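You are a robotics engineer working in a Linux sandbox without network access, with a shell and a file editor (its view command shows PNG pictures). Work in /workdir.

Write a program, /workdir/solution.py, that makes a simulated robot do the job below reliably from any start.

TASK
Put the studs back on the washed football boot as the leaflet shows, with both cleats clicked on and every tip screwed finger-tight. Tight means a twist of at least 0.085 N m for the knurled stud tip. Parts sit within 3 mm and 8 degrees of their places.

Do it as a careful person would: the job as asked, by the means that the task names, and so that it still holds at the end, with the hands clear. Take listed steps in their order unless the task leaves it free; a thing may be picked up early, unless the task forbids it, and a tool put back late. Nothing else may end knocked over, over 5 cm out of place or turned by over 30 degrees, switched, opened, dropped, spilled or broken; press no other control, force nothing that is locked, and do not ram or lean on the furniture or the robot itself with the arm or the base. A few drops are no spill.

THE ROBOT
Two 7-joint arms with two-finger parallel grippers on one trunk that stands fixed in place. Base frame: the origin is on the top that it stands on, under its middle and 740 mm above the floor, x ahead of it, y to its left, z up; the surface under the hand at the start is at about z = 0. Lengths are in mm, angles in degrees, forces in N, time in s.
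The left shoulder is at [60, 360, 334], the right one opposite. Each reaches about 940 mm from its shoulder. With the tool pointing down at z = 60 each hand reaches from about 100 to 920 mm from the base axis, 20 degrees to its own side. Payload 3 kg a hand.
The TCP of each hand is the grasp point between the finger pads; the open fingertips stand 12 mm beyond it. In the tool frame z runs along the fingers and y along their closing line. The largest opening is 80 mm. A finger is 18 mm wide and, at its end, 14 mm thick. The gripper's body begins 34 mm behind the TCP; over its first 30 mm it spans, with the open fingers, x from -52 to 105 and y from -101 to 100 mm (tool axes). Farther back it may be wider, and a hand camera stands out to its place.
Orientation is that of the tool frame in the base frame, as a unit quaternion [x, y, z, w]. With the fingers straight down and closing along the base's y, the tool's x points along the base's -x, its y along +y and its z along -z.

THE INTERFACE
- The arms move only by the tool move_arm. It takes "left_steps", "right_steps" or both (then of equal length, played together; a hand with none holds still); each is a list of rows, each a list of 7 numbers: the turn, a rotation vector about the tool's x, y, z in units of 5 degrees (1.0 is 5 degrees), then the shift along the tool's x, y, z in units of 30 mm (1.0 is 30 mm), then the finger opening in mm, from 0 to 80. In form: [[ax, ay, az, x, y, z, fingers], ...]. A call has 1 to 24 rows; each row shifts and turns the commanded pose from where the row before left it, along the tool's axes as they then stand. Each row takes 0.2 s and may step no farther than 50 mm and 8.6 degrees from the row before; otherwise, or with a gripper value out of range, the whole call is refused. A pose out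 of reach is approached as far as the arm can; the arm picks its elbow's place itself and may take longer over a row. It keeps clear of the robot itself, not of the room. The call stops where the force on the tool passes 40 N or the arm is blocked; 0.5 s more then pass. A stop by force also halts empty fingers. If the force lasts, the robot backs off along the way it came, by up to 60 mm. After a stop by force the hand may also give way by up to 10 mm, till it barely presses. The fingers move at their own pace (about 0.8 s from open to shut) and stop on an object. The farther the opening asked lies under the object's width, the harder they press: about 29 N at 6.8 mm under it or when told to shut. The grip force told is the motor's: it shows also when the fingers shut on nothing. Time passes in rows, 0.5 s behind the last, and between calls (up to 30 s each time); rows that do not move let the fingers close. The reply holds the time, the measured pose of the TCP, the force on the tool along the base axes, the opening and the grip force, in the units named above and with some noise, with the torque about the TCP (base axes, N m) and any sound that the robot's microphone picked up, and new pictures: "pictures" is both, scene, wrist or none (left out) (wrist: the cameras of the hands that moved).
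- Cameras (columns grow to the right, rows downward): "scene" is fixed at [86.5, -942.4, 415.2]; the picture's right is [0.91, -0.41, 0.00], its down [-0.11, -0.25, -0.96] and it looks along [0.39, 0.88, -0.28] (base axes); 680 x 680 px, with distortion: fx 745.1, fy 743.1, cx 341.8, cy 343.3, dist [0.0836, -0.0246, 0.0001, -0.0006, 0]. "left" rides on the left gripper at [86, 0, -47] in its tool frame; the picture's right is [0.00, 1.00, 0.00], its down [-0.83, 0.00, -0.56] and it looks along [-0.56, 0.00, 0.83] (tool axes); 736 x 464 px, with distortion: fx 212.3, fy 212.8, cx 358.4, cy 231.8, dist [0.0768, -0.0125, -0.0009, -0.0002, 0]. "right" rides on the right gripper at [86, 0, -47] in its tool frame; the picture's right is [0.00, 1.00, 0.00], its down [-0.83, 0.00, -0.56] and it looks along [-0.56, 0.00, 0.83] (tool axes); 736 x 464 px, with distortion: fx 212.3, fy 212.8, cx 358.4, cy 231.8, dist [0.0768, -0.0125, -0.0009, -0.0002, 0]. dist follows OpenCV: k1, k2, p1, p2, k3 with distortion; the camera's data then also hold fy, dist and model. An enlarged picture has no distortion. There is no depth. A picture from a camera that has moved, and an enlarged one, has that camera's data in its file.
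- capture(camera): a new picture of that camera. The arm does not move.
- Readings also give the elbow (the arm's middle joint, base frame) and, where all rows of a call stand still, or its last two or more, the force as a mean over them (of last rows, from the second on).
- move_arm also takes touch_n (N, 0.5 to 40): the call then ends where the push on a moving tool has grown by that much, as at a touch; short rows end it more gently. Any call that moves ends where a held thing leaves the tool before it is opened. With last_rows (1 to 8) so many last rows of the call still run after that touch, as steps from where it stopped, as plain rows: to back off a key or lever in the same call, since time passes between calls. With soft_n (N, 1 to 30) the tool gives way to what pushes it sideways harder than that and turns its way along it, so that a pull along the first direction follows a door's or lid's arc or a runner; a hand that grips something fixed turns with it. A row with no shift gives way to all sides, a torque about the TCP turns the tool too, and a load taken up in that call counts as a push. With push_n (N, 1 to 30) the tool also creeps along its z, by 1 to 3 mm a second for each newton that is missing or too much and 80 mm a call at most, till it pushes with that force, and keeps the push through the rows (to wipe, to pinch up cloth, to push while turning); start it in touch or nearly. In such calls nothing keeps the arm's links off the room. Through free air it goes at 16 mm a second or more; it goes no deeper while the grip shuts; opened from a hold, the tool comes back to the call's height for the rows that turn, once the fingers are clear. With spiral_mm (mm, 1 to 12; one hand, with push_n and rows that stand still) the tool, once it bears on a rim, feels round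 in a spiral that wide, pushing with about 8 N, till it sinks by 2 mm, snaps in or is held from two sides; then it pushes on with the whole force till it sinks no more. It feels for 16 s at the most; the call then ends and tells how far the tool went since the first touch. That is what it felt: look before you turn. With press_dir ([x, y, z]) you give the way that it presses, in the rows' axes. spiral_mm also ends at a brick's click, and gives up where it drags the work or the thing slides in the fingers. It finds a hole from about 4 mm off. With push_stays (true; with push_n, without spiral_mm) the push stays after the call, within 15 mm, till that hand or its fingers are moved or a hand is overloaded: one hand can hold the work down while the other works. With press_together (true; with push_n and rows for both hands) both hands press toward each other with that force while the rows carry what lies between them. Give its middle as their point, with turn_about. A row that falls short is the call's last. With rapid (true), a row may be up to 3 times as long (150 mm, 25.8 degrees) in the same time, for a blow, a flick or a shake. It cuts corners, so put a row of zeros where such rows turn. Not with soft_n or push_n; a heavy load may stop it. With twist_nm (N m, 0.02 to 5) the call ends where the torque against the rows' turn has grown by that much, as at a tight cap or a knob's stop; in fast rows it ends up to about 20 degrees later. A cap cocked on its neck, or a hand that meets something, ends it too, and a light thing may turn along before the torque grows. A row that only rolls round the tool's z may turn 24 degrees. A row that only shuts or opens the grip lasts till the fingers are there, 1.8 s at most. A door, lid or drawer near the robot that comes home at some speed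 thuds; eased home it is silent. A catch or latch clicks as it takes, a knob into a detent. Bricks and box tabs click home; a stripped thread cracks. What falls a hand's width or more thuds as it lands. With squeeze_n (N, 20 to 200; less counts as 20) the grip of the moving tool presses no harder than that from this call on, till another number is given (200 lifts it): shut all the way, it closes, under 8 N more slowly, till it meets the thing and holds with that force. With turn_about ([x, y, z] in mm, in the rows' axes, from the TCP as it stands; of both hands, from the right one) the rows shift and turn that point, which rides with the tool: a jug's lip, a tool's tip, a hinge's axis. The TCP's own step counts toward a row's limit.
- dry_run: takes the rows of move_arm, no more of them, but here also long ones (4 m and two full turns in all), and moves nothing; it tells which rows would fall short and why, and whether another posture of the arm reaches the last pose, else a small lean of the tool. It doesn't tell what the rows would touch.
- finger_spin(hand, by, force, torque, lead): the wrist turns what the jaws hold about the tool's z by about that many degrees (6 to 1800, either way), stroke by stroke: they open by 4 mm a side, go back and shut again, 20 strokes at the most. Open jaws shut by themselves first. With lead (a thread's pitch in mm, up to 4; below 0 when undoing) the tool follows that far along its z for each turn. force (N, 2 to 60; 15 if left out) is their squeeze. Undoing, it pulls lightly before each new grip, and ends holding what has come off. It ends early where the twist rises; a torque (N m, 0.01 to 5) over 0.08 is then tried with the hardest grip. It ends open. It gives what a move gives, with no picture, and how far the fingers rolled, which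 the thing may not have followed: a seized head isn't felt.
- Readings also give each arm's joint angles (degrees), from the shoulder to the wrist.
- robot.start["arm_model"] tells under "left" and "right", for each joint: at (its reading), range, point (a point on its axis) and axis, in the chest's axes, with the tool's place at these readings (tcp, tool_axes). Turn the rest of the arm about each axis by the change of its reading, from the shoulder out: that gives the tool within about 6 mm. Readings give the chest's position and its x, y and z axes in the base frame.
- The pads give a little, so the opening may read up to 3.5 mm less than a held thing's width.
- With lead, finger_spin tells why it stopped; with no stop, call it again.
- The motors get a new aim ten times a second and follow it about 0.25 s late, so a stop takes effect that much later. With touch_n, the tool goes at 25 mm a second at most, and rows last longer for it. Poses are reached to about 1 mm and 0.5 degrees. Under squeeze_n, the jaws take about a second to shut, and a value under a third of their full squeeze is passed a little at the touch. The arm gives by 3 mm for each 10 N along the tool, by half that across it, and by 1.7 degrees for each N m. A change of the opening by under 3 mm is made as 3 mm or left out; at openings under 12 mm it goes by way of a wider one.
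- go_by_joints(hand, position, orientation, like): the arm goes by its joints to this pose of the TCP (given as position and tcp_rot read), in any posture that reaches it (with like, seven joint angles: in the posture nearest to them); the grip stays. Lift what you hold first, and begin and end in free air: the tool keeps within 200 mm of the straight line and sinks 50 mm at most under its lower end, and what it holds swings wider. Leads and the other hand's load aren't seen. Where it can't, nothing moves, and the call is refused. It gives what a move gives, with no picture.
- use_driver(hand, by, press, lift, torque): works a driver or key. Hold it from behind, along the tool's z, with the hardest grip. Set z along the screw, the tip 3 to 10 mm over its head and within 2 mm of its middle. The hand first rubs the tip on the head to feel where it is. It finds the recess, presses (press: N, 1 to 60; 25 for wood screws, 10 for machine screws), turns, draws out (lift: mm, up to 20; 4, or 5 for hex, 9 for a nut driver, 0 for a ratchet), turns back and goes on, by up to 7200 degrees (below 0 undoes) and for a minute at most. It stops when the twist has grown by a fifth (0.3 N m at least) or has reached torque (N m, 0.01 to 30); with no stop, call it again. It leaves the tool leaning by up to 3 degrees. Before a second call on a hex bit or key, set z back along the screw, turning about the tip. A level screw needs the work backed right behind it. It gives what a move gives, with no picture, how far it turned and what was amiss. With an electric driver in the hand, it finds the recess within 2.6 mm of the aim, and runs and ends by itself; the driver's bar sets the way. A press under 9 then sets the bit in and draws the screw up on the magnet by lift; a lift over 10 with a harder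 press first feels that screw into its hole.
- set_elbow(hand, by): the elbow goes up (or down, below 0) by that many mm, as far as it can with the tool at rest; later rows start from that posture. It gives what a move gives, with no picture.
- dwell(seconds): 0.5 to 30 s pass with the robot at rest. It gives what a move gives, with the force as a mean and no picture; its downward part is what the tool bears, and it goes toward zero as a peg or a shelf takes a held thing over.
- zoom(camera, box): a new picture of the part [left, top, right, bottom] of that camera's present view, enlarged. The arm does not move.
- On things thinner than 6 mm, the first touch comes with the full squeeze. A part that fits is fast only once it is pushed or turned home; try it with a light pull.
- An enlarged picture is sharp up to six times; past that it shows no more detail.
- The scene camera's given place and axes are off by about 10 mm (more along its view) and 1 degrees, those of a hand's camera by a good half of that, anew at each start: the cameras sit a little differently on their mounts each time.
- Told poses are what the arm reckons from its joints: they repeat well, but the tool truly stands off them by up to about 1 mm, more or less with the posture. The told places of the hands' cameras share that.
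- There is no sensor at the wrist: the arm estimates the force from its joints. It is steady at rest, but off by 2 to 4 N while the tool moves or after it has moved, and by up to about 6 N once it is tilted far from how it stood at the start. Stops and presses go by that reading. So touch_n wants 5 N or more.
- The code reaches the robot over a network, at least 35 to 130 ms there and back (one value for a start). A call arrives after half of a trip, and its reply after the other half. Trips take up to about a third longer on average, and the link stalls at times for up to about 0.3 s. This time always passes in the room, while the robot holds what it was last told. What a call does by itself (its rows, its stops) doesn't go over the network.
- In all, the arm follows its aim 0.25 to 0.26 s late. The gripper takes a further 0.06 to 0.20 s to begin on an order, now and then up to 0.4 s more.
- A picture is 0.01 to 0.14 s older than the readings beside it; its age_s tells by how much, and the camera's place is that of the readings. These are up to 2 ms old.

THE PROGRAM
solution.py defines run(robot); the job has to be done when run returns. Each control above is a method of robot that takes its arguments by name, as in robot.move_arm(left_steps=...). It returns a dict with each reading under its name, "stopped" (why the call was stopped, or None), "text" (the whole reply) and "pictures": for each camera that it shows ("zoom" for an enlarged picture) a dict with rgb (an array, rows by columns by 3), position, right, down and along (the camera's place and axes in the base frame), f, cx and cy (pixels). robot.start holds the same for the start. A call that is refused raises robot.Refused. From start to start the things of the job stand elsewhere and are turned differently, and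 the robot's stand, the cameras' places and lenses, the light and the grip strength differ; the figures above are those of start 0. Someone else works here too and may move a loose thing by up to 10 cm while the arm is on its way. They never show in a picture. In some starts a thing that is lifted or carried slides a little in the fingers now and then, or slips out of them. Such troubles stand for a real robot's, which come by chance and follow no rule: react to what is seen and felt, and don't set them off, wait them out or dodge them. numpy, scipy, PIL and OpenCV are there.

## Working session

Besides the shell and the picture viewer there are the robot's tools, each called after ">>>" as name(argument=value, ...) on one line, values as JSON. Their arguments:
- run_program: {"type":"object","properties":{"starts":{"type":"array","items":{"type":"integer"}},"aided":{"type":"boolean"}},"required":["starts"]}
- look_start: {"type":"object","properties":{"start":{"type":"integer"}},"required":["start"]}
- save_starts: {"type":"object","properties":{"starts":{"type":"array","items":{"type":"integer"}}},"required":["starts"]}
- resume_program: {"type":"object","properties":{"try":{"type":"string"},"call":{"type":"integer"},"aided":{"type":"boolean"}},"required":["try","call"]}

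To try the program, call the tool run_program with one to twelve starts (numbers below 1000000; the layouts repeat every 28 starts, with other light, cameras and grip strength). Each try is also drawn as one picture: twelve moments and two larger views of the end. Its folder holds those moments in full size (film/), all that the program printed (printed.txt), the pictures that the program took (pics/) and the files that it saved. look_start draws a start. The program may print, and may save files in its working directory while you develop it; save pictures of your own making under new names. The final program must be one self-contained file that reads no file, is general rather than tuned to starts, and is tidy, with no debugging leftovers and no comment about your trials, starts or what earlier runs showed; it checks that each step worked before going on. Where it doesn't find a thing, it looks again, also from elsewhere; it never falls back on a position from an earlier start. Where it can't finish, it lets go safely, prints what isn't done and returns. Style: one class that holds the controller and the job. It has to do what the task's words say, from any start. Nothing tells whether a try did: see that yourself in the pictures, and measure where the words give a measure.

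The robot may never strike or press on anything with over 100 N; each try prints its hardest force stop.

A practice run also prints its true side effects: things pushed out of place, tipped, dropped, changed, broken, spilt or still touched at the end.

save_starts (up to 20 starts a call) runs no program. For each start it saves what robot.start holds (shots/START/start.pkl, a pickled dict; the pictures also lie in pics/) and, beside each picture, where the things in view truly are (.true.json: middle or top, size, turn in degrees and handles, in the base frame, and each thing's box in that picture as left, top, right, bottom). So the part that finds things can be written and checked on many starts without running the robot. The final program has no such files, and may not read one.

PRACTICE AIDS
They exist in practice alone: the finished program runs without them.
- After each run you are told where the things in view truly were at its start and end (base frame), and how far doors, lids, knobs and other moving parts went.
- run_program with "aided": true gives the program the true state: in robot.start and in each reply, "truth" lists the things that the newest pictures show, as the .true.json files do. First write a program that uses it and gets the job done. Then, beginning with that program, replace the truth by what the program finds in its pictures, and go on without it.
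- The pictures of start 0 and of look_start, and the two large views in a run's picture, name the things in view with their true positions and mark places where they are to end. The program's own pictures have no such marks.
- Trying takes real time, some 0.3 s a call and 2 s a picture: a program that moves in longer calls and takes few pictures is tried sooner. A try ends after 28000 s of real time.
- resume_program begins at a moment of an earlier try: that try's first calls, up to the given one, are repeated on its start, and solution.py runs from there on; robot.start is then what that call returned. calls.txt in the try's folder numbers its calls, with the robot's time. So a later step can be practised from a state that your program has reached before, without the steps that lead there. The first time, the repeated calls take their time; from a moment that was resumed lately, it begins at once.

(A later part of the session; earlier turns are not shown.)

```bash
cd /workdir && sed -n 480,900p job.py
```

```text
            tree.append(branch + [farthest(branch[-1], aim)])
            return tree[-1]

        dice, bounds = self.dice, self.limits[hand] + [10, -10]
        bounds[5, 0] = min(WRIST_BEND, *ends[:, 5])
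        for margin, rounds, ceiling in ROUTINGS:
            trees = [[ends[0]]], [[ends[1]]]
            for step in range(rounds):
                side = step % 2
                joints = trees[side][max(dice.integers(len(trees[side]), size=2))][-1]
                if step < 5:
                    lift = [0, 80, 80, 200, 200][step] * UP
                    aim = self.shifted(hand, ends[side], lift, np.eye(3)) if step else ends[0]
                elif dice.uniform() < 0.6:
                    spin = Rotation.from_rotvec(dice.normal(0, 8, 3), degrees=True).as_matrix()
                    aim = self.shifted(hand, joints, dice.normal([10, 0, 50], 30), spin)
                else:
                    aim = joints + dice.normal(0, dice.choice([6, 15, 30]), 7)
                    aim += dice.uniform(0, 0.6) * (PARKED - joints)
                here = grown(trees[side], np.clip(aim, *bounds.T))
                there = grown(trees[1 - side], here[-1])
                if (here[-1] == there[-1]).all():
                    nodes = (here[:-1] + there[::-1])[::1 - 2 * side]
                    chain = [0]
                    while chain[-1] < len(nodes) - 1:
                        chain.append(next((far for far in range(len(nodes) - 1, chain[-1] + 1, -1)
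                                           if farthest(nodes[chain[-1]], nodes[far]) is nodes[far]), chain[-1] + 1))
                    return [nodes[k] for k in chain[1:]]
        raise Trouble(f"there is no free way for the {hand} arm")

    def shifted(self, hand, joints, shift, spin):
        """The nearest posture in which the tool is shifted and turned so, or else the same posture."""
        _, _, tcp, axes = self.links(hand, joints)
        options = self.postures(hand, tcp[0] + shift, spin @ axes[6][0], margin=8)
        return options[np.linalg.norm(options - joints, axis=1).argmin()] if len(options) else joints

    def legs(self, hand, goal):
        """The postures along a route, near enough to each other for the arm to keep to it."""
        nodes = [self.joints(hand), *self.route(hand, goal)]
        counts = np.ceil((abs(np.diff(nodes, axis=0)) / [50, 50, 50, 50, 70, 70, 110]).max(1) + 1e-6).astype(int)
        return [joints for start, end, count in zip(nodes, nodes[1:], counts)
                for joints in np.linspace(start, end, count + 1)[1:]]

    def travel(self, hand, goal):
        """Takes the arm to a posture, and plans anew if it strays from its route."""
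        legs = self.legs(hand, goal)
        for _ in range(40):
            joints = legs.pop(0)
            _, _, tcp, axes = self.links(hand, np.linspace(self.joints(hand), joints, 25)[1:])
            try:
                self.call("go_by_joints", hand=hand, position=tcp[-1].tolist(), like=joints.tolist(),
                          orientation=Rotation.from_matrix(axes[6][-1]).as_quat().tolist())
            except self.robot.Refused:
                self.sweep(hand, zip(tcp, axes[6]))
            if self.state["stopped"] or np.linalg.norm(self.pose(hand)[0] - tcp[-1]) > 10:
                break
            if not legs:
                return
            if abs(self.joints(hand) - joints).max() > 8:
                legs = self.legs(hand, goal)
        raise Trouble(f"the {hand} arm was held up on its way")

    def sweep(self, hand, poses, **options):
        """Moves the tool through the poses, from where it is measured to be."""
        here, now = self.pose(hand)
        rows = []
        for place, axes in poses:
            spin = Rotation.from_matrix(now.T @ axes).as_rotvec(degrees=True)
            rows.append([*spin / 5, *now.T @ (place - here) / 30, self.opening[hand]])
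            here, now = place, axes
        if self.call("move_arm", **{f"{hand}_steps": np.array(rows).tolist()}, **options)["stopped"] and not options:
            raise Trouble(f"the {hand} hand met something")

    def glide(self, hand, place, axes=None, step=30.0, **options):
        """Moves the tool in a straight line."""
        here, now = self.pose(hand)
        spin = Rotation.from_matrix(now.T @ (now if axes is None else axes)).as_rotvec(degrees=True)
        count = int(np.clip(np.ceil(max(np.linalg.norm(place - here) / step, np.linalg.norm(spin) / 6)), 1, 24))
        self.sweep(hand, [(here + share * (place - here),
                           now @ Rotation.from_rotvec(share * spin, degrees=True).as_matrix())
                          for share in np.arange(1, count + 1) / count], **options)

    def fingers(self, hand, opening, **options):
        """Opens or shuts the fingers and tells the opening that they reach."""
        self.opening[hand] = float(opening)
        self.call("move_arm", **{f"{hand}_steps": [[0.0] * 6 + [float(opening)]] * 2}, **options)
        return self.state[f"{hand}_width"]

    def best_posture(self, hand, place, axes, clearance=15.0):
        """The easiest posture for a pose that keeps its distance, with its strain, or None."""
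        options = self.postures(hand, place, axes)
        if len(options):
            options = options[np.argsort(self.strain(hand, options))][::max(1, len(options) // 40)]
            gaps = self.arm_clearance(hand, options, self.parked(self.other(hand), place))
            costs = np.where(gaps > clearance, self.strain(hand, options) + np.clip(1 - gaps / 50, 0, 1), np.inf)
            if np.isfinite(costs.min()):
                return options[costs.argmin()], costs.min()
        return None

    def parked(self, hand, work):
        """The posture of an idle arm: it leans back, and turns its narrow side to work that is near its base."""
        x, y = (work - self.shoulder[hand])[:2]
        heading = np.clip(MIRROR[hand][0] * np.degrees(np.arctan2(y, x)), -35, 90) if np.hypot(x, y) < 330 else 0
        return np.r_[heading, PARKED[1:6], np.clip(self.joints(hand)[6], -120, 60)]

    def park(self, hand, work):
        """Takes an arm out of the way of the other arm's work at a place; the other makes room first if need be."""
        goal = self.parked(hand, work)
        if abs(self.joints(hand) - goal)[:6].max() > 6:
            if self.free_air(hand, goal)[0, -1] < 12:
                self.make_room(self.other(hand))
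            self.travel(hand, goal)

    def make_room(self, hand):
        """Takes an arm away from the other one: up if its hand is empty, else low over its own side of the table."""
        goal = self.parked(hand, AFAR)
        if self.held[hand]:
            options = np.vstack([self.postures(hand, REFUGES[hand], self.attitude(yaw)) for yaw in range(0, 360, 30)])
            costs = self.strain(hand, options) + np.linalg.norm(options - self.joints(hand), axis=1) / 100
            goal = options[costs.argmin()]
        self.travel(hand, goal)

    # ------------------------------------------------------------------ cameras

    def lens_in_tool(self, hand):
        """A hand camera's data, with its told place and axes in the tool frame."""
        picture = self.state["pictures"][hand]
        place, axes = self.pose(hand)
        return {**picture, "hand": hand, "position": (picture["position"] - place) @ axes,
                **{key: picture[key] @ axes for key in ("right", "down", "along")}}

    def lens_at(self, hand, place, axes):
        """A hand camera's data for a pose of the tool."""
        lens = self.lens[hand]
        return {**lens, "position": place + axes @ lens["position"],
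                **{key: axes @ lens[key] for key in ("right", "down", "along")}}

    def viewpoint(self, picture, mount=None):
        """Where a picture was truly taken from: its told place and axes, corrected by the mount's error."""
        mount = self.mount[picture["hand"]] if mount is None else mount
        axes = np.array([picture["right"], picture["down"], picture["along"]]).T
        return picture["position"] + axes @ mount[:3], axes @ Rotation.from_rotvec(mount[3:], degrees=True).as_matrix()

    def project(self, picture, points, mount=None):
        """Pixels of points; those behind the camera or far outside its view come out far off the picture."""
        place, axes = self.viewpoint(picture, mount)
        seen = (points - place) @ axes
        flat = seen[..., :2] / np.maximum(seen[..., 2:], 1e-3)
        if "dist" in picture:
            k1, k2, p1, p2 = picture["dist"][:4]
            square = np.minimum((flat ** 2).sum(-1, keepdims=True), 4.5)
            stretch = 1 + k1 * square + k2 * square ** 2 + 2 * np.clip(flat, -2, 2) @ [[p2], [p1]]
            flat = flat * stretch + square * [p2, p1]
        pixels = flat * [picture["f"], picture.get("fy", picture["f"])] + [picture["cx"], picture["cy"]]
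        return np.clip(pixels, -9e3, 9e3)

    @staticmethod
    def within(picture, pixels, border=0):
        return ((pixels >= border) & (pixels <= np.subtract(picture["rgb"].shape[1::-1], 1 + border))).all(-1)

    def photograph(self, hand, box=None):
        """A picture of a hand's camera, or of a box in its view, without the camera's colour cast."""
        reply = self.robot.capture(camera=hand) if box is None else self.robot.zoom(camera=hand, box=box)
        picture, = reply["pictures"].values()
        return {**picture, "rgb": picture["rgb"] / self.tint[hand], "hand": hand, "opening": self.opening[hand],
                "arms": {h: self.joints(h) for h in HANDS}}

    def zoom(self, hand, points, margin):
        """An enlarged picture that shows the points with a margin around them."""
        lens = self.lens_at(hand, *self.pose(hand))
        corners = np.reshape(points, (-1, 1, 3)) + margin * np.vstack([np.eye(3), -np.eye(3)])
        pixels = self.project(lens, corners.reshape(-1, 3))
        full = np.array(lens["rgb"].shape[1::-1], float)
        size = full * np.clip((np.ptp(pixels, axis=0) / full).max(), 1 / 6, 1)
        corner = np.clip((pixels.min(0) + pixels.max(0) - size) / 2, 0, full - size)
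        return self.photograph(hand, np.r_[corner, corner + size].astype(int).tolist())

    def in_sight(self, picture, points):
        """Which points lie in the picture and are hidden neither by the room nor by the arms."""
        shown = self.within(picture, self.project(picture, points), 16)
        ends = points[shown]
        sight = self.viewpoint(picture)[0] - ends
        rays = ends[:, None] + sight[:, None] * np.linspace(0, 0.9, 45)[:, None] ** 1.5
        lens = self.lens[picture["hand"]]
        in_tool = -sight @ self.viewpoint(picture)[1] @ [lens["right"], lens["down"], lens["along"]]
        gaps = [self.room_distance(rays).min(1), self.seat_distance(rays).min(1),
                *(self.base_distance(h, rays).min(1) for h in HANDS),
                np.where(abs(in_tool[:, 1]) < -in_tool[:, 0] * (picture["opening"] / 2 + 26) / 77,
                         in_tool[:, 2] + 0.85 * in_tool[:, 0], 1)]
        for hand, joints in picture["arms"].items():
            balls, radii = (self.arm_balls if hand == picture["hand"] else self.all_balls)(hand, joints)
            offsets = balls - ends[:, None]
            shares = np.clip(np.einsum("nki,ni->nk", offsets, sight) / (sight ** 2).sum(1, keepdims=True), 0, 0.9)
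            gaps.append((np.linalg.norm(offsets - shares[..., None] * sight[:, None], axis=-1) - radii).min(1))
        shown[shown] = np.minimum.reduce(gaps) > 0
        return shown

    def sight_map(self, picture, grid):
        """Which points of a fine grid are in sight."""
        coarse = self.in_sight(picture, grid[3::6, 3::6]).astype(np.uint8)
        return cv2.resize(coarse, grid.shape[1::-1], interpolation=cv2.INTER_NEAREST) > 0

    @staticmethod
    def level_grid(middle, half, pitch):
        """A level grid of points about a middle; its rows run along y and its columns along x."""
        xs, ys = (np.arange(-round(h / pitch), round(h / pitch) + 1) * pitch for h in np.broadcast_to(half, 2))
        return np.stack([*np.meshgrid(xs, ys), np.zeros((len(ys), len(xs)))], axis=-1) + middle

    def sample(self, picture, grid, image=None):
        """The picture's colours, or the values of an image made from it, at a grid of points."""
        image = (picture["rgb"] if image is None else image).astype(np.float32)
        pixels = self.project(picture, grid).astype(np.float32)
        return cv2.remap(image, pixels, None, cv2.INTER_LINEAR, borderMode=cv2.BORDER_REPLICATE)

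    def can_see(self, eye, target, margin):
        """Whether the line of sight to a part passes everything else by a margin."""
        sight = np.linspace(target + 2 * UP, eye, 40)[1:]
        return min(self.room_distance(sight).min(), self.low_distance(sight, target).min()) > margin

    def look_at(self, hand, target, distances, attitudes, raised=0.0):
        """Takes the easiest posture, if any, in which the target shows so many degrees over the picture's middle."""
        self.park(self.other(hand), target)
        lens, found = self.lens[hand], []
        sight = self.turn(1, raised) @ lens["along"]
        for distance, (yaw, tilt) in itertools.product(distances, attitudes):
            axes = self.attitude(yaw, tilt)
            posture = self.best_posture(hand, target - axes @ (lens["position"] + distance * sight), axes)
            if posture and self.free_air(hand, posture[0]).min() > 15:
                found.append(posture)
        if found:
            self.travel(hand, min(found, key=itemgetter(1))[0])
            self.call("dwell", seconds=0.5)
        return bool(found)

    def look_down(self, hand, target, heights):
        """Brings a hand's camera about straight over the target, and tells whether it could."""
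        return self.look_at(hand, target, heights, itertools.product((0, 180, -25, 25, 155, 205), (14, 22)), raised=15)

    def handiest(self, spot):
        """The hands, first the one whose shoulder is at the easier distance from a spot."""
        return sorted(self.sole, key=lambda hand: abs(np.linalg.norm((spot - self.shoulder[hand])[:2]) - 480))

    # ------------------------------------------------------------------ the boot and the leaflet

    @staticmethod
    def greenness(rgb):
        red, green, blue = np.moveaxis(rgb.astype(np.float32), -1, 0)
        return (green - np.maximum(red, blue)) / (green + 12)

    @staticmethod
    def likeness(image, pattern):
        """Normalised correlation with an image of values from 0 to 1. A faint weave makes blank areas score 0."""
        weave = 0.02 * (np.indices(image.shape).sum(0) % 2)
        return cv2.matchTemplate(np.float32(image + weave), np.float32(pattern), cv2.TM_CCOEFF_NORMED)

    def spot_boot(self, picture):
        """The boot's (x, y, yaw) from the green patch of its sole and the brass on it, or None."""
        def brass(pose):
            windows = [self.sample(picture, self.level_grid(bush, 8, 1.0)) for bush in self.placed(BUSHES, pose)]
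            return sum((window[..., 0] / (window[..., 1] + 1)).max() for window in windows)

        grid = self.level_grid([400, 0, SOLE], (400, 700), 2.0)
        green = (self.greenness(self.sample(picture, grid)) > 0.12).astype(np.uint8)
        count, labels = cv2.connectedComponents(cv2.morphologyEx(green, cv2.MORPH_OPEN, np.ones((3, 3))))
        for points in (grid[labels == label][:, :2] for label in range(1, count)):
            (x, y), size, turned = cv2.minAreaRect(points.astype(np.float32))
            if 230 < max(size) < 280 and 75 < min(size) < 112 and 4 * len(points) > 0.6 * size[0] * size[1]:
                yaw = (turned + 90 * (size[0] < size[1])) % 180 - 90
                return np.array(max((x, y, yaw), (x, y, yaw + 180), key=brass))
        return None

    def spot_leaflet(self, picture):
        """The leaflet's (x, y, yaw) from the pattern of its green drawings, or None."""
        green = np.clip((self.greenness(picture["rgb"]) - 0.03) / 0.09, 0, 1)
        slant = np.array([[0, 1, 0], [np.cos(LEAFLET_LEAN), 0, np.sin(LEAFLET_LEAN)], [0, 0, 0]])
        pose, quality = np.array([490.0, -100, 0]), 0.0
        for pitch, ahead, aside, swing in ((8, 200, 480, 24), (3, 15, 24, 4)):
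            face = self.level_grid([0, 120, 0], (216, 120), pitch)[..., None, :2]
            pattern = np.linalg.norm((face - DRAWINGS[:, :2]) / DRAWINGS[:, 2:], axis=-1).min(-1) < 1
            strip = self.level_grid([0, 120, 0], (216 + aside, 120), pitch) @ slant
            found = []
            swings = np.arange(-swing, swing + 1, pitch / 3)
            for shift in itertools.product(range(-ahead, ahead + 1, pitch), [0], swings):
                seen = self.sample(picture, self.placed(strip, pose + shift), green)
                match = self.likeness(seen, pattern)[0]
                foot = self.placed(np.array([0, pitch * match.argmax() - aside, 0]), pose + shift)
                found.append((match.max(), *foot[:2], pose[2] + shift[2]))
            quality, *pose = max(found)
            pose = np.array(pose)
        return pose if quality > 0.48 else None

    def get_bearings(self, hand):
        """Finds the camera's colour cast, the boot and the leaflet from high above; then calibrates the camera."""
        for x, y in ((310, -40), (380, -180), (450, -320), (330, 140), (250, -100)):
            if not self.look_down(hand, np.array([x, y, 0.0]), (480, 520)):
                continue
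            picture = self.photograph(hand)
            table = self.level_grid([280, 0, 5], (180, 450), 8)
            grey = np.median(self.sample(picture, table)[self.in_sight(picture, table)], axis=0)
            self.tint[hand] *= grey / grey.mean()
            picture["rgb"] /= grey / grey.mean()
            boot = self.spot_boot(picture)
            if self.leaflet is None:
                self.leaflet = self.spot_leaflet(picture)
            if boot is not None and self.leaflet is not None:
                self.boot = boot
                self.calibrate(hand)
                self.boot = self.sole[hand][:3].copy()
                leaflet = self.spot_leaflet(picture)
                self.leaflet = self.leaflet if leaflet is None else leaflet
                return
        raise Trouble(f"the {hand} camera does not find the boot and the leaflet")

    def find_boot_again(self):
        """Looks from high above where the boot stands now."""
        self.adrift = False
        for hand, (x, y) in itertools.product(HANDS, ((0, 0), (80, -60), (80, 60))):
            if self.look_down(hand, np.r_[self.boot[:2] + (x, y), 0], (480, 520)):
                boot = self.spot_boot(self.photograph(hand))
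                if boot is not None:
                    shift = np.r_[(boot - self.boot)[:2], (boot - self.boot + 90)[2] % 180 - 90]
                    for sole in [self.boot, *self.sole.values()]:
                        sole[:3] += shift * (np.linalg.norm(shift * [1, 1, 1.5]) > 5)
                    return
        raise Trouble("the boot is not to be found")

    def bush_ring(self, picture, near, reach, collared=False):
        """Where a bush's brass ring shows in the level plane through near, with the match's quality.

        Inside a collar the ring's outer edge takes on the collar's colour, so there its hole is matched.
        """
        pitch = 0.15
        red, green, _ = np.moveaxis(self.sample(picture, self.level_grid(near, reach + 6.9, pitch)), -1, 0)
        brass = np.clip(((red - green) / (red + green + 10) - 0.01) / 0.08, 0, 1)
        radius = np.linalg.norm(self.level_grid([0, 0, 0], 6.9, pitch), axis=-1)
        if collared:
            ring, hole = np.interp(radius, [2.3, 2.8, 3.5, 4.2], [0, 1, 1, 0]), np.interp(radius, [2.1, 2.6], [1, 0])
            match = cv2.matchTemplate(brass, np.float32(ring / ring.sum() - hole / hole.sum()), cv2.TM_CCORR)
        else:
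            match = self.likeness(brass, np.interp(radius, [2.8, 3.1, 4.8, 5.1], [0, 1, 1, 0]))
        row, column = np.add(np.unravel_index(match[1:-1, 1:-1].argmax(), np.subtract(match.shape, 2)), 1)
        peak = [index + 0.5 * (a - c) / min(a - 2 * b + c, -1e-6) for index, (a, b, c) in
                ((column, match[row, column - 1:column + 2]), (row, match[row - 1:row + 2, column]))]
        return near + np.r_[(np.array(peak) - (len(match) - 1) / 2) * pitch, 0], match[row, column]

    def on_sole(self, hand, points, sole=None):
        """Points of the boot's frame as this arm reckons them."""
        sole = self.sole[hand] if sole is None else sole
        return self.placed(points, sole) + sole[3] * UP

    def calibrate(self, hand):
        """Looks at the bushes from several sides to find both the sole's pose and the camera's mount."""
        self.sole[hand] = np.r_[self.boot, 0.0]
        middle = self.on_sole(hand, BUSHES.mean(0))
        heading = np.degrees(np.arctan2(*(middle - self.shoulder[hand])[1::-1]))
        sightings, views = [], 0
        for distance, swing, tilt in ((0, 0, 0), (150, -70, 25), (150, 0, 0), (150, 80, 35), (330, 160, 20),
                                      (150, 160, 5), (150, 110, -10), (150, 30, 40)):
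            yaws = heading + MIRROR[hand][0] * (swing + np.array([-15, 0, 15]))
            attitudes = itertools.product(yaws, (tilt - 8, tilt, tilt + 8))
            if distance and not self.look_at(hand, middle, distance + np.array([0, 30, 65]), attitudes):
                continue
            before = len(sightings)
            for group in (BUSHES[:2], BUSHES[2:]):
                picture = self.zoom(hand, self.on_sole(hand, group), 20)
                for bush in group:
                    ring, quality = self.bush_ring(picture, self.on_sole(hand, bush), 14 if views < 4 else 5)
                    if quality > 0.55:
                        sightings.append((picture, bush, self.project(picture, ring), views))
            if len(sightings) >= before + 3:
                views += 1
                error = self.adjust(hand, sightings)
                if views >= 5 and error < 0.2:
                    return
            else:
                del sightings[before:]
        if views < 4 or error > 0.4:
            del self.sole[hand]
            raise Trouble(f"the {hand} camera does not make out the bushes")

    def adjust(self, hand, sightings):
        """Fits the mount and the sole's pose to sighted bushes and tells the usual miss in mm."""
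        views = sightings[-1][3] + 1

        def misses(values):
            mount, sole, wobble = values[:6], values[6:10], values[10:].reshape(views, 3)
            seen = [(self.project(picture, self.on_sole(hand, bush, sole) + wobble[view], mount) - pixel)
                    * 170 / picture["f"] for picture, bush, pixel, view in sightings]
            return np.r_[np.ravel(seen) / 0.07, wobble.ravel() / 0.25, mount / [8, 8, 8, 1, 1, 1], sole[3] / 0.8]

        first = np.r_[self.mount[hand], self.sole[hand], np.zeros(3 * views)]
        fit = least_squares(misses, first, loss="soft_l1", f_scale=2)
        self.mount[hand], self.sole[hand] = fit.x[:6], fit.x[6:10]
        return 0.07 * np.median(abs(fit.fun[:2 * len(sightings)]))

    # ------------------------------------------------------------------ outlines of the turned parts

    def outline(self, picture, part, jaws=None):
        """Points (from its middle) and tangents of the edges that a part shows; jaws or a slab may hide some."""
        profile, middle, axis = SHAPES[part["kind"]]["profile"], part["at"], part["axis"]
        eye = self.viewpoint(picture)[0] - middle
        toward = self.unit(eye - (eye @ axis) * axis + 1e-6 * np.cross(axis, [0.6, 0.8, 0]))
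        frame = np.array([toward, np.cross(axis, toward), axis])
        eye = frame @ eye
        points, tangents = [], []
        for radius, level in profile[profile[:, 0] > 0]:
            angles = np.linspace(0, 2 * np.pi, int(7 * radius), endpoint=False)
            points.append(np.c_[radius * np.cos(angles), radius * np.sin(angles), np.full(len(angles), level)])
            tangents.append(np.c_[-np.sin(angles), np.cos(angles), 0 * angles])
        for (r0, h0), (r1, h1) in zip(profile, profile[1:]):
            cosine = (r0 + (r1 - r0) * (eye[2] - h0) / (h1 - h0)) / max(eye[0], 1e-6) if h1 > h0 else 2
            for sine in np.sqrt(1 - cosine ** 2) * np.array([1, -1]) if abs(cosine) < 1 else ():
                ends = np.array([[r0 * cosine, r0 * sine, h0], [r1 * cosine, r1 * sine, h1]])
                points.append(np.linspace(*ends, int((h1 - h0) / 0.9) + 2)[1:-1])
                tangents.append(np.tile(self.unit(ends[1] - ends[0]), (len(points[-1]), 1)))
        points, tangents = np.vstack(points), np.vstack(tangents)
        sight = points[:, None] + self.unit(eye - points)[:, None] * np.arange(0.4, 20, 0.5)[:, None]
        cells = np.clip(np.stack([sight[..., 2] + 10, np.hypot(sight[..., 0], sight[..., 1])]) * 20, 0, 399).astype(int)
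        section = cv2.fillPoly(np.zeros((400, 400), np.uint8), [np.round((profile + [0, 10]) * 20).astype(np.int32)], 1)
        hidden = cv2.erode(section, np.ones((5, 5)))[cells[0], cells[1]].any(1)
        if jaws is not None:
```

```bash
cd /workdir && sed -n 900,1330p job.py
```

```text
        if jaws is not None:
            place, axes, opening = jaws
            x, y, z = np.moveaxis((sight @ frame + middle - place) @ axes, -1, 0)
            hidden |= ((abs(x) < 10) & (z < FINGERTIP + 0.7) & (abs(abs(y) - opening / 2 - 7) < 7.9)).any(1)
        elif self.slab_distance(middle) < 25:
            hidden |= (self.slab_distance(sight[:, 2::4] @ frame + middle) < -0.3).any(1)
        return points[~hidden] @ frame, tangents[~hidden] @ frame

    def ribs(self, picture, part):
        """Points (from its middle) and tangents of the knurl that a tip shows in an enlarged picture."""
        axis = part["axis"]
        side = np.cross(axis, self.unit(self.viewpoint(picture)[0] - part["at"]))
        count = int(90 * np.linalg.norm(side)) * (part["kind"] == "tip")
        angles, side = np.linspace(-1.2, 1.2, count), self.unit(side)
        spiral = np.c_[6.85 * np.cos(angles), 6.85 * np.sin(angles), np.arange(count) * 0.382 % 1 * 6 - 1.5]
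        points = spiral @ [np.cross(side, axis), side, axis]
        points = points[self.slab_distance(points + part["at"] + 9 * np.cross(side, axis)) > 0]
        return points, np.tile(axis, (len(points), 1))

    def edges_in(self, picture, points, tangents):
        """Pixels and normals of edge points."""
        pixels, ahead = self.project(picture, np.array([points, points + 0.1 * tangents]))
        return pixels, self.unit(ahead - pixels)[:, ::-1] * [1, -1]

    def scale_at(self, picture, point):
        """Pixels to the millimetre at a point."""
        place, axes = self.viewpoint(picture)
        return picture["f"] / max((point - place) @ axes[:, 2], 1.0)

    def cut_out(self, picture, point, radius, scale):
        """The part of an enlarged picture around a point, at no more than so many pixels to the millimetre."""
        factor = min(1.0, scale / self.scale_at(picture, point))
        rgb = cv2.resize(picture["rgb"], None, fx=factor, fy=factor, interpolation=cv2.INTER_AREA)
        half = int(1.3 * radius * factor * self.scale_at(picture, point)) + 1
        left, top = np.round(factor * self.project(picture, point)) - half
        rgb = cv2.warpAffine(rgb, np.array([[1, 0, -left], [0, 1, -top]]), (2 * half, 2 * half),
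                             borderMode=cv2.BORDER_REPLICATE)
        return {**picture, "rgb": rgb, "f": picture["f"] * factor,
                "cx": (picture["cx"] + 0.5) * factor - 0.5 - left, "cy": (picture["cy"] + 0.5) * factor - 0.5 - top}

    @staticmethod
    def slopes(rgb, blur):
        """Colour gradients across and down a picture, as shares of the brightness."""
        smooth = np.log(cv2.GaussianBlur(rgb.astype(np.float32), (0, 0), blur) + 20)
        return [cv2.Sobel(smooth, cv2.CV_32F, dx, 1 - dx) * blur / 8 for dx in (1, 0)]

    @staticmethod
    def edge_strength(across, down, normals):
        """From 0 to 1, how well gradients bear out edges with these normals."""
        with_normal = np.linalg.norm(across * normals[..., :1] + down * normals[..., 1:], axis=-1)
        with_edge = np.linalg.norm(across * normals[..., 1:] - down * normals[..., :1], axis=-1)
        clear = np.maximum(with_normal - with_edge, 0)
        return clear / (clear + 0.04)

    def borne_out(self, picture, slopes, points, tangents):
        """From 0 to 1, how well a picture's gradients bear out each of these edge points."""
        pixels, normals = self.edges_in(picture, points, tangents)
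        across, down = (cv2.remap(slope, np.float32([pixels]), None, cv2.INTER_LINEAR)[0] for slope in slopes)
        return self.edge_strength(across, down, normals)

    def all_round(self, picture, slopes, part):
        """From 0 to 1, how well a part's outline shows in its weaker directions, given the picture's contrast."""
        points, tangents = self.outline(picture, part)
        if len(points) < 10:
            return 0.0
        gain = 0.08 / np.clip(np.percentile(np.linalg.norm(np.concatenate(slopes, axis=-1), axis=-1), 90), 0.016, 0.08)
        strengths = self.borne_out(picture, gain * np.array(slopes), points + part["at"], tangents)
        normals = self.edges_in(picture, points + part["at"], tangents)[1]
        sectors = np.degrees(np.arctan2(normals[:, 1], normals[:, 0])) % 180 // 30
        return np.sort([strengths[sectors == sector].mean() for sector in np.unique(sectors)])[:3].mean()

    def stands_alone(self, picture, slopes, part):
        """Whether a part lies on the bare table and shows edges where nothing around it does."""
        steepness = np.linalg.norm(np.concatenate(slopes, axis=-1), axis=-1)
        offsets = np.stack(np.indices(steepness.shape)[::-1], axis=-1) - self.project(picture, part["at"])
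        radius = np.linalg.norm(offsets, axis=-1) / self.scale_at(picture, part["at"])
        within, around = steepness[radius < 9], steepness[abs(radius - 19) < 5]
        return not self.ground(part["at"]) and np.percentile(within, 75) > 1.5 * np.percentile(around, 97)

    def search(self, picture, guesses, reach, jaws=None, plane=np.eye(3)[:2], ribbed=False):
        """Each guess moved, within reach in a plane, to where its outline fits best; the best comes first."""
        shifts = self.level_grid([0, 0, 0], reach, 0.35).reshape(-1, 3)[:, :2]
        shifts = shifts[np.linalg.norm(shifts, axis=1) <= reach] @ plane
        picture = self.cut_out(picture, guesses[0]["at"], reach + 16, 3.5)
        across, down = self.slopes(picture["rgb"], 1.1)
        maps = [self.edge_strength(across, down, np.array([np.cos(a), np.sin(a)])) for a in np.arange(12) * np.pi / 12]
        border = 20
        maps = np.pad(np.array(maps, np.float32), [(0, 0), (border, border), (border, border)])
        moved = self.project(picture, guesses[0]["at"] + shifts) - self.project(picture, guesses[0]["at"])
        span = int(abs(moved).max()) + 2
        columns, rows = np.round(moved).astype(int).T + span
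        found = []
        for guess in guesses:
            edges = [self.outline(picture, guess, jaws), *[self.ribs(picture, guess)] * ribbed]
            points, tangents = map(np.vstack, zip(*edges))
            pixels, normals = self.edges_in(picture, points + guess["at"], tangents)
            total = np.zeros((2 * span + 1, 2 * span + 1), np.float32)
            bins = np.round(np.arctan2(normals[:, 1], normals[:, 0]) * 12 / np.pi).astype(int) % 12
            for (column, row), facing in zip(np.round(pixels).astype(int) + border - span, bins):
                window = maps[facing, max(row, 0):row + len(total), max(column, 0):column + len(total)]
                if window.shape == total.shape:
                    total += window
            score = total[rows, columns] / max(len(pixels), 20)
            found.append({**guess, "at": guess["at"] + shifts[score.argmax()], "fit": score.max()})
        return sorted(found, key=lambda part: -part["fit"])

    def refine(self, picture, part, play, hinge=None, jaws=None):
        """The part's pose fitted finely; play holds its likely shifts as rows, and it may turn about the hinge."""
        freedoms = 3 + (hinge is not None)
        values, sizes = np.zeros(freedoms), np.linalg.norm(play, axis=1)

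        def posed(values):
            spin = Rotation.from_rotvec(np.zeros(3) if hinge is None else hinge * values[3] * 8, degrees=True)
            return part["at"] + values[:3] @ self.unit(play), spin.as_matrix()

        def fit(values):
            middle, spin = posed(values)
            return self.borne_out(picture, slopes, middle + points @ spin.T, tangents @ spin.T).mean()

        for blur in (0.3, 0.15):
            middle, spin = posed(values)
            moved = {**part, "at": middle, "axis": spin @ part["axis"]}
            points, tangents = np.array(self.outline(picture, moved, jaws)) @ spin
            if len(points) < 10:
                return {**part, "fit": 0.0}
            slopes = self.slopes(picture["rgb"], max(0.9, blur * self.scale_at(picture, middle)))
            simplex = np.vstack([values, values + 1.5 * blur * np.eye(freedoms)])
            values = minimize(lambda v: 0.01 * ((v[:3] / sizes) ** 2).sum() - fit(v), values, method="Nelder-Mead",
                              options={"initial_simplex": simplex, "xatol": 0.02, "fatol": 1e-3}).x
        middle, spin = posed(values)
        return {**part, "at": middle, "axis": spin @ part["axis"], "fit": fit(values)}

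    # ------------------------------------------------------------------ the survey of the table

    def table_grid(self, level, pitch):
        return self.level_grid([self.boot[0] / 2 + 210, self.boot[1], level], (self.boot[0] / 2 + 190, 590), pitch)

    @staticmethod
    def hues(rgb):
        """Masks of the blue, the orange and the colourless pixels, and how brown each pixel is."""
        red, green, blue = np.moveaxis(np.log(rgb + 6), -1, 0)
        return {"cleat": blue - red > 0.55, "orange": red - green > 0.5, "grey": abs(red - blue) < 0.25,
                "brown": np.clip(np.minimum(red - blue, 5 * (red - green)), 0, 0.6)}

    def tiles(self, spot):
        """Enlarged pictures of the table around a spot, by whichever hand can look down on it."""
        for hand in self.handiest(spot):
            if self.look_down(hand, spot, (400, 440)):
                return [self.photograph(hand, [left, top, left + 250, top + 157])
                        for top in (24, 165) for left in (121, 355)]
        return []

    def find_boards(self, pictures):
        """Notes the poses of the boards that show in full. Glare makes wood pale, so several shades are tried.

        A part of the peg board can pass for the block, so the peg board's place is taken first.
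        """
        grid = self.table_grid(0, 1.0)
        sights = [self.sight_map(picture, grid + 15 * UP) for picture in pictures]
        known, self.boards = self.boards, {}
        for name, (length, width, height) in BOARDS.items():
            brown = sum(shown * np.minimum(*(self.hues(self.sample(picture, grid + level * UP))["brown"]
                                             for level in (0, height)))
                        for picture, shown in zip(pictures, sights))
            poses = [known[name]] if name in known else []
            for shade in (0.14, 0.4, 0.2, 0.3) if pictures else ():
                wood = cv2.morphologyEx((brown > shade * sum(sights)).astype(np.uint8), cv2.MORPH_OPEN, np.ones((5, 5)))
                for contour in cv2.findContours(wood, cv2.RETR_EXTERNAL, cv2.CHAIN_APPROX_NONE)[0]:
                    middle, size, turned = cv2.minAreaRect(contour)
                    if (abs(max(size) - length) < 10 and abs(min(size) - width) < 10
                            and cv2.contourArea(contour) > 0.7 * length * width):
                        poses.append(np.r_[grid[0, 0, :2] + middle, turned + 90 * (size[0] < size[1])])
            self.boards |= {name: pose for pose in poses
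                            if all(np.linalg.norm((pose - other)[:2]) > 90 for other in self.boards.values())}

    def ground(self, point):
        """The level that a part at this place stands on: the sole, a pin's shoulder, a slab or the table."""
        if point[2] > 100:
            return DECK
        if (np.linalg.norm((self.pins() - point)[:, :2], axis=1) < 13).any():
            return PINS[0, 2]
        for pose, size in self.slabs():
            if (abs(self.local(point, pose)[:2]) < np.divide(size[:2], 2)).all():
                return size[2]
        return 0.0

    def round_spots(self, picture, grid):
        """Places on a grid where the picture has edges all around, as a small part has, each with its roundness."""
        pitch = np.linalg.norm(grid[0, 1] - grid[0, 0])
        shown = self.sight_map(picture, grid)
        if not shown.any():
            return []
        left, top, width, height = cv2.boundingRect(shown.astype(np.uint8))
        window = np.s_[max(top - 15, 0):top + height + 15, max(left - 15, 0):left + width + 15]
        grid, shown = grid[window], shown[window]
        across, down = self.slopes(self.sample(picture, grid), 1.5)
        sides = []
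        for normal in np.exp(2j * np.pi * np.arange(12) / 12):
            spoke = np.zeros((27, 27), np.uint8)
            for step in np.arange(4.5, 10, 0.4) * normal / pitch:
                spoke[13 + round(step.imag), 13 + round(step.real)] = 1
            strength = self.edge_strength(across, down, np.array([normal.real, normal.imag]))
            sides.append(cv2.dilate(strength, spoke, borderValue=0))
        roundness = cv2.GaussianBlur(np.sort(sides, axis=0)[1:7].mean(0), (0, 0), 2)
        peaks = shown & (roundness > 0.47) & (roundness == cv2.dilate(roundness, np.ones((21, 21))))
        return zip(grid[peaks], roundness[peaks])

    def stances(self, kind, spot, step):
        """The ways in which a part can rest at a spot, the upright one first."""
        axes = [self.turn(2, heading) @ self.turn(1, tilt) @ UP for tilt in SHAPES[kind]["tilts"]
                for heading in (range(0, 360, step) if tilt % 180 else [0])]
        return [self.resting(kind, spot, axis) for axis in axes]

    def resting(self, kind, spot, axis):
        """A part with this axis that rests on the ground at a spot."""
        part = {"kind": kind, "at": np.r_[spot[:2], 0.0], "axis": axis}
        return {**part, "at": part["at"] + (self.ground(spot) - self.underside(part)) * UP}

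    @staticmethod
    def underside(part):
        """The height of a part's lowest point."""
        radius, level = SHAPES[part["kind"]]["profile"].T
        upright = part["axis"][2]
        return part["at"][2] + (level * upright - radius * np.sqrt(max(1 - upright ** 2, 0))).min()

    @staticmethod
    def tilt_of(part):
        return int(round(np.degrees(np.arccos(np.clip(part["axis"][2], -1, 1)))))

    def kinds_at(self, picture, spot):
        """The kinds of part that the colours around a spot allow."""
        masks = self.hues(self.sample(picture, self.level_grid(spot, 8, 0.6)))
        shares = {name: mask.mean() for name, mask in masks.items()}
        grey = ["white"] if self.ground(spot) == PINS[0, 2] else ["tip", "white"]
        return [kind for kind in ("cleat", "orange") if shares[kind] > 0.15] or grey * int(shares["grey"] > 0.2)

    def is_fixture(self, spot):
        """Whether what shows at a spot is a seat, a bolt of the stand or a part of the robot."""
        own = self.local(spot, self.boot)
        return cdist([own], SEATS + 3 * UP).min() < 12 or cdist([own], BOLTS).min() < 18 or self.base_room(spot) < 0

    def parts_in(self, picture, grid):
        """The parts that a picture from high above shows on a grid; until seen closely they count as upright."""
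        eye = self.viewpoint(picture)[0]
        found = []
        for spot, roundness in self.round_spots(picture, grid):
            if self.is_fixture(spot) or spot[2] > SOLE and self.boot_distance(spot[None] - 20 * UP)[0] > -3:
                continue
            spot = spot + (eye - spot) * (self.ground(spot) + 7 - spot[2]) / (eye[2] - spot[2])
            guesses = [part for kind in self.kinds_at(picture, spot) for part in self.stances(kind, spot, 45)]
            if guesses:
                best = max(self.search(picture, guesses, 10),
                           key=lambda part: part["fit"] - self.tilt_of(part) % 180 / 900 * (part["kind"] != "tip"))
                if best["fit"] > 0.4:
                    found.append({**self.resting(best["kind"], best["at"], UP), "merit": best["fit"] + roundness})
        return found

    def survey(self, spots):
        """Looks down on table and sole around the spots, lists the boards and parts, and inspects the new parts."""
        pictures = [picture for spot in spots for picture in self.tiles(np.r_[spot[:2], 0])]
        self.find_boards(pictures)
        grids = self.table_grid(12, 0.8), self.placed(self.level_grid([0, 0, DECK + 7], (60, 140), 0.8), self.boot)
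        around = 15 * np.array([[1, 1, 0], [1, -1, 0], [-1, 1, 0], [-1, -1, 0]])
        found = [part for part in self.loose
                 if part["merit"] == SURE or not any(self.in_sight(p, part["at"] + around).all() for p in pictures)]
        found += [part for picture in pictures for grid in grids for part in self.parts_in(picture, grid)]
        found.sort(key=lambda part: -part["merit"])
        self.loose = []
        for part in found:
            others = self.loose + self.blanks * int(part["merit"] < LIKELY)
            if all(np.linalg.norm((part["at"] - other["at"]) * [1, 1, 0.25]) > 15 for other in others):
                self.loose.append(part)
        for part in sorted(self.loose, key=lambda part: part["at"][1]):
            if part["merit"] < SURE and (part["merit"] < LIKELY or self.ground(part["at"]) != PINS[0, 2]):
                self.inspect(part)

    def look_around(self):
        """Looks for parts ever further afield, and also under the boot; it yields after each round."""
        for lookouts in LOOKOUTS:
            yield self.survey(self.boot[:2] + lookouts)
            if lookouts is LOOKOUTS[0]:
                yield [self.inspect(self.resting("tip", nook, UP)) for nook in self.placed(NOOKS, self.boot)]

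    def take_stock(self):
        """Looks around till both boards and all the parts are listed."""
        for _ in self.look_around():
            missing = Counter(kind for kind, _ in STEPS) - Counter(part["kind"] for part in self.loose)
            if len(self.boards) == len(BOARDS) and not missing:
                return

    def inspect(self, part):
        """Examines a part from a distance, if a camera can be brought to see it; a likely one may need both cameras."""
        sight = self.lens["left"]["along"]
        attitudes = [attitude for attitude in itertools.product(range(0, 360, 30), (-15, 0, 15))
                     if self.can_see(part["at"] - 200 * self.attitude(*attitude) @ sight, part["at"], 6)]
        for hand in self.handiest(part["at"]):
            if self.look_at(hand, part["at"], (190, 280), attitudes) \
                    and (self.examine(hand, part) or part.get("merit", 0) < LIKELY):
                return

    def examine(self, hand, listed):
        """Looks closely at a listed part and lists it anew. Tells what it is and how it rests, or None if gone."""
        def credit(part):
            points, tangents = self.ribs(picture, part)
            knurl = self.borne_out(picture, slopes, points + part["at"], tangents) - 0.2 if len(points) else []
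            return part["fit"] + np.sum(knurl) / 225 - 0.06 * (part["kind"] == "white")

        picture = self.zoom(hand, listed["at"], 24)
        self.loose = [known for known in self.loose if known is not listed]
        guesses = [guess for kind in self.kinds_at(picture, listed["at"])
                   for guess in self.stances(kind, listed["at"], 12)]
        ranked = self.search(picture, guesses, 12, ribbed=True) if guesses else []
        likeliest = {(guess["kind"], self.tilt_of(guess)): guess for guess in ranked[::-1]}
        picture = self.cut_out(picture, listed["at"], 24, 8)
        slopes = self.slopes(picture["rgb"], max(0.9, 0.2 * self.scale_at(picture, listed["at"])))
        fitted = [self.refine(picture, guess, np.diag([3, 3, 0.1]), UP if self.tilt_of(guess) % 180 else None)
                  for guess in ranked[1:6] + list(likeliest.values())]
        known = 0.04 * (listed.get("merit") == SURE)
        best = max(fitted, key=lambda part: credit(part) + known * self.alike(part, listed), default=None)
        evidence = best and credit(best) + self.all_round(picture, slopes, best)
        if not best or evidence + 0.25 * self.stands_alone(picture, slopes, best) < 0.76 or self.is_fixture(best["at"]):
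            self.blanks.append(listed)
            return None
        if best["kind"] in COLLARS and best["axis"] @ listed["axis"] < -0.5:
            best["axis"] = -best["axis"]
        self.loose = [known for known in self.loose if np.linalg.norm(known["at"] - best["at"]) > 11]
        self.loose.append({**self.resting(best["kind"], best["at"], best["axis"]), "merit": SURE})
        return self.loose[-1]

    @staticmethod
    def alike(first, second):
        """Whether two parts are of one kind and rest the same way."""
        return first["kind"] == second["kind"] and first["axis"] @ second["axis"] > 0.96

    # ------------------------------------------------------------------ ways in and out

    def leeway(self, places, axes, opening, spare):
        """The hand's least distances, at each place, to the tall things and to the table and the low things."""
        points = self.hand_points(opening) @ axes.T + places[:, None]
        room, bases, seats, low = self.distances(points, spare)
        return np.minimum(room, bases), np.minimum.reduce([seats, low, points[:, :len(self.shell), 2].min(1) - 2])

    @staticmethod
    def crampedness(tall, low):
        return 10 * np.exp(-tall.min() / 4) + 4 * np.exp(-low.min() / 2.5)

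    def way_out(self, place, axes, veer=0):
        """Places that lead a little up from a pose, and then back along the tool or veering off that line."""
        return np.vstack([place, place + 8 * UP + np.outer(range(0, 170, 14), self.unit(veer - axes[:, 2]))])

    def way_in(self, place, axes, opening, spare, veer=0):
        """The way between free air and a pose near the table, with its cost, or None.

        The shapes of the tall things are drawn with some spare, which the way may use up.
        """
        places = self.way_out(place, axes, veer)
        for count in (1, len(places)):
            tall, low = self.leeway(places[:count], axes, opening, spare)
            if tall[:5].min() < -4 or low[:5].min() < 0:
                return None
        free = np.logical_and.accumulate((tall >= min(*tall[:5], 6)) & (low >= min(*low[:5], 3)))
        return {"places": places[free], "axes": axes, "opening": opening, "veer": veer,
                "room": np.minimum(tall, low + 5)[free], "cost": self.crampedness(tall[free], low[free])}

    def reach(self, hand, way):
        """The plan for an arm to come in along a way from the roomiest place on it that it can follow, or None."""
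        posture = self.best_posture(hand, way["places"][0], way["axes"], clearance=8)
        if posture is None:
            return None
        chain = self.follow(hand, posture[0], [(place, way["axes"]) for place in way["places"][1:]])
        gaps = self.arm_clearance(hand, chain, self.parked(self.other(hand), way["places"][0]))
        room = np.minimum(np.minimum(way["room"][:len(chain)], gaps), 28)[np.logical_and.accumulate(gaps > 8)]
        if room[4:].max(initial=0) < 9:
            return None
        door = 4 + (room - 0.5 * np.arange(len(room)))[4:].argmax()
        alike = sum(plan["hand"] == hand and np.linalg.norm(plan["places"][0] - way["places"][0]) < 30
                    and self.angle_between(plan["axes"], way["axes"]) < 30 for plan in self.failed)
        cost = way["cost"] + posture[1] + np.interp(room[door], [9, 14, 28], [3.5, 0.7, 0])
        return {**way, "hand": hand, "places": way["places"][:door + 1], "inmost": chain[0], "door": chain[door],
                "step": 2.5 if way["cost"] > 2 else 30, "cost": cost * (1 + alike / 4) + 2 * alike ** 2}

    def best_plan(self, hand, ways):
        """The cheapest plan along any of the ways, or None."""
        best = None
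        for way in sorted(filter(None, ways), key=COST):
            if best and best["cost"] < way["cost"] + 0.3:
                break
            best = min(filter(None, (best, self.reach(hand, way))), key=COST, default=None)
        return best

    def enter(self, plan):
        """Brings the tool in along a plan, till it is a short way from the end."""
        hand, self.underway = plan["hand"], plan
        self.park(self.other(hand), plan["places"][0])
        self.travel(hand, plan["door"])
        self.advance(plan, 4)

    def advance(self, plan, index):
        """Feels its way in to one of a plan's places, the more slowly the tighter the way is."""
        hand = plan["hand"]
        self.inside[hand] = plan
        self.glide(hand, plan["places"][index], plan["axes"], step=min(plan["step"], 5), touch_n=10)
        if self.state["stopped"]:
            raise Trouble(f"the {hand} hand met something")

    def leave(self, hand):
        """Takes the tool back out into free air."""
        plan = self.inside[hand]
        if plan:
            self.ease(hand)
            place = self.pose(hand)[0]
            if place[2] < plan["places"][1][2]:
                self.glide(hand, place + 9 * UP, step=plan["step"])
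            self.inside[hand] = None
            self.glide(hand, plan["places"][-1], step=plan["step"])

    def ease(self, hand):
        """Backs off upward till the tool no longer presses."""
        for _ in range(3):
            push = self.state[f"{hand}_ft_force"][2]
            if push > 5:
                self.glide(hand, self.pose(hand)[0] + 0.33 * push * UP)

    def settle(self, hand, place, axes=None):
        """Moves the tool to a pose in free air, and trims what the joints' friction leaves."""
        for _ in range(4):
            self.glide(hand, place, axes)
            if np.linalg.norm((self.pose(hand)[0] - place)[:2]) < 0.35:
                break

    def descend(self, hand, place, heights):
```

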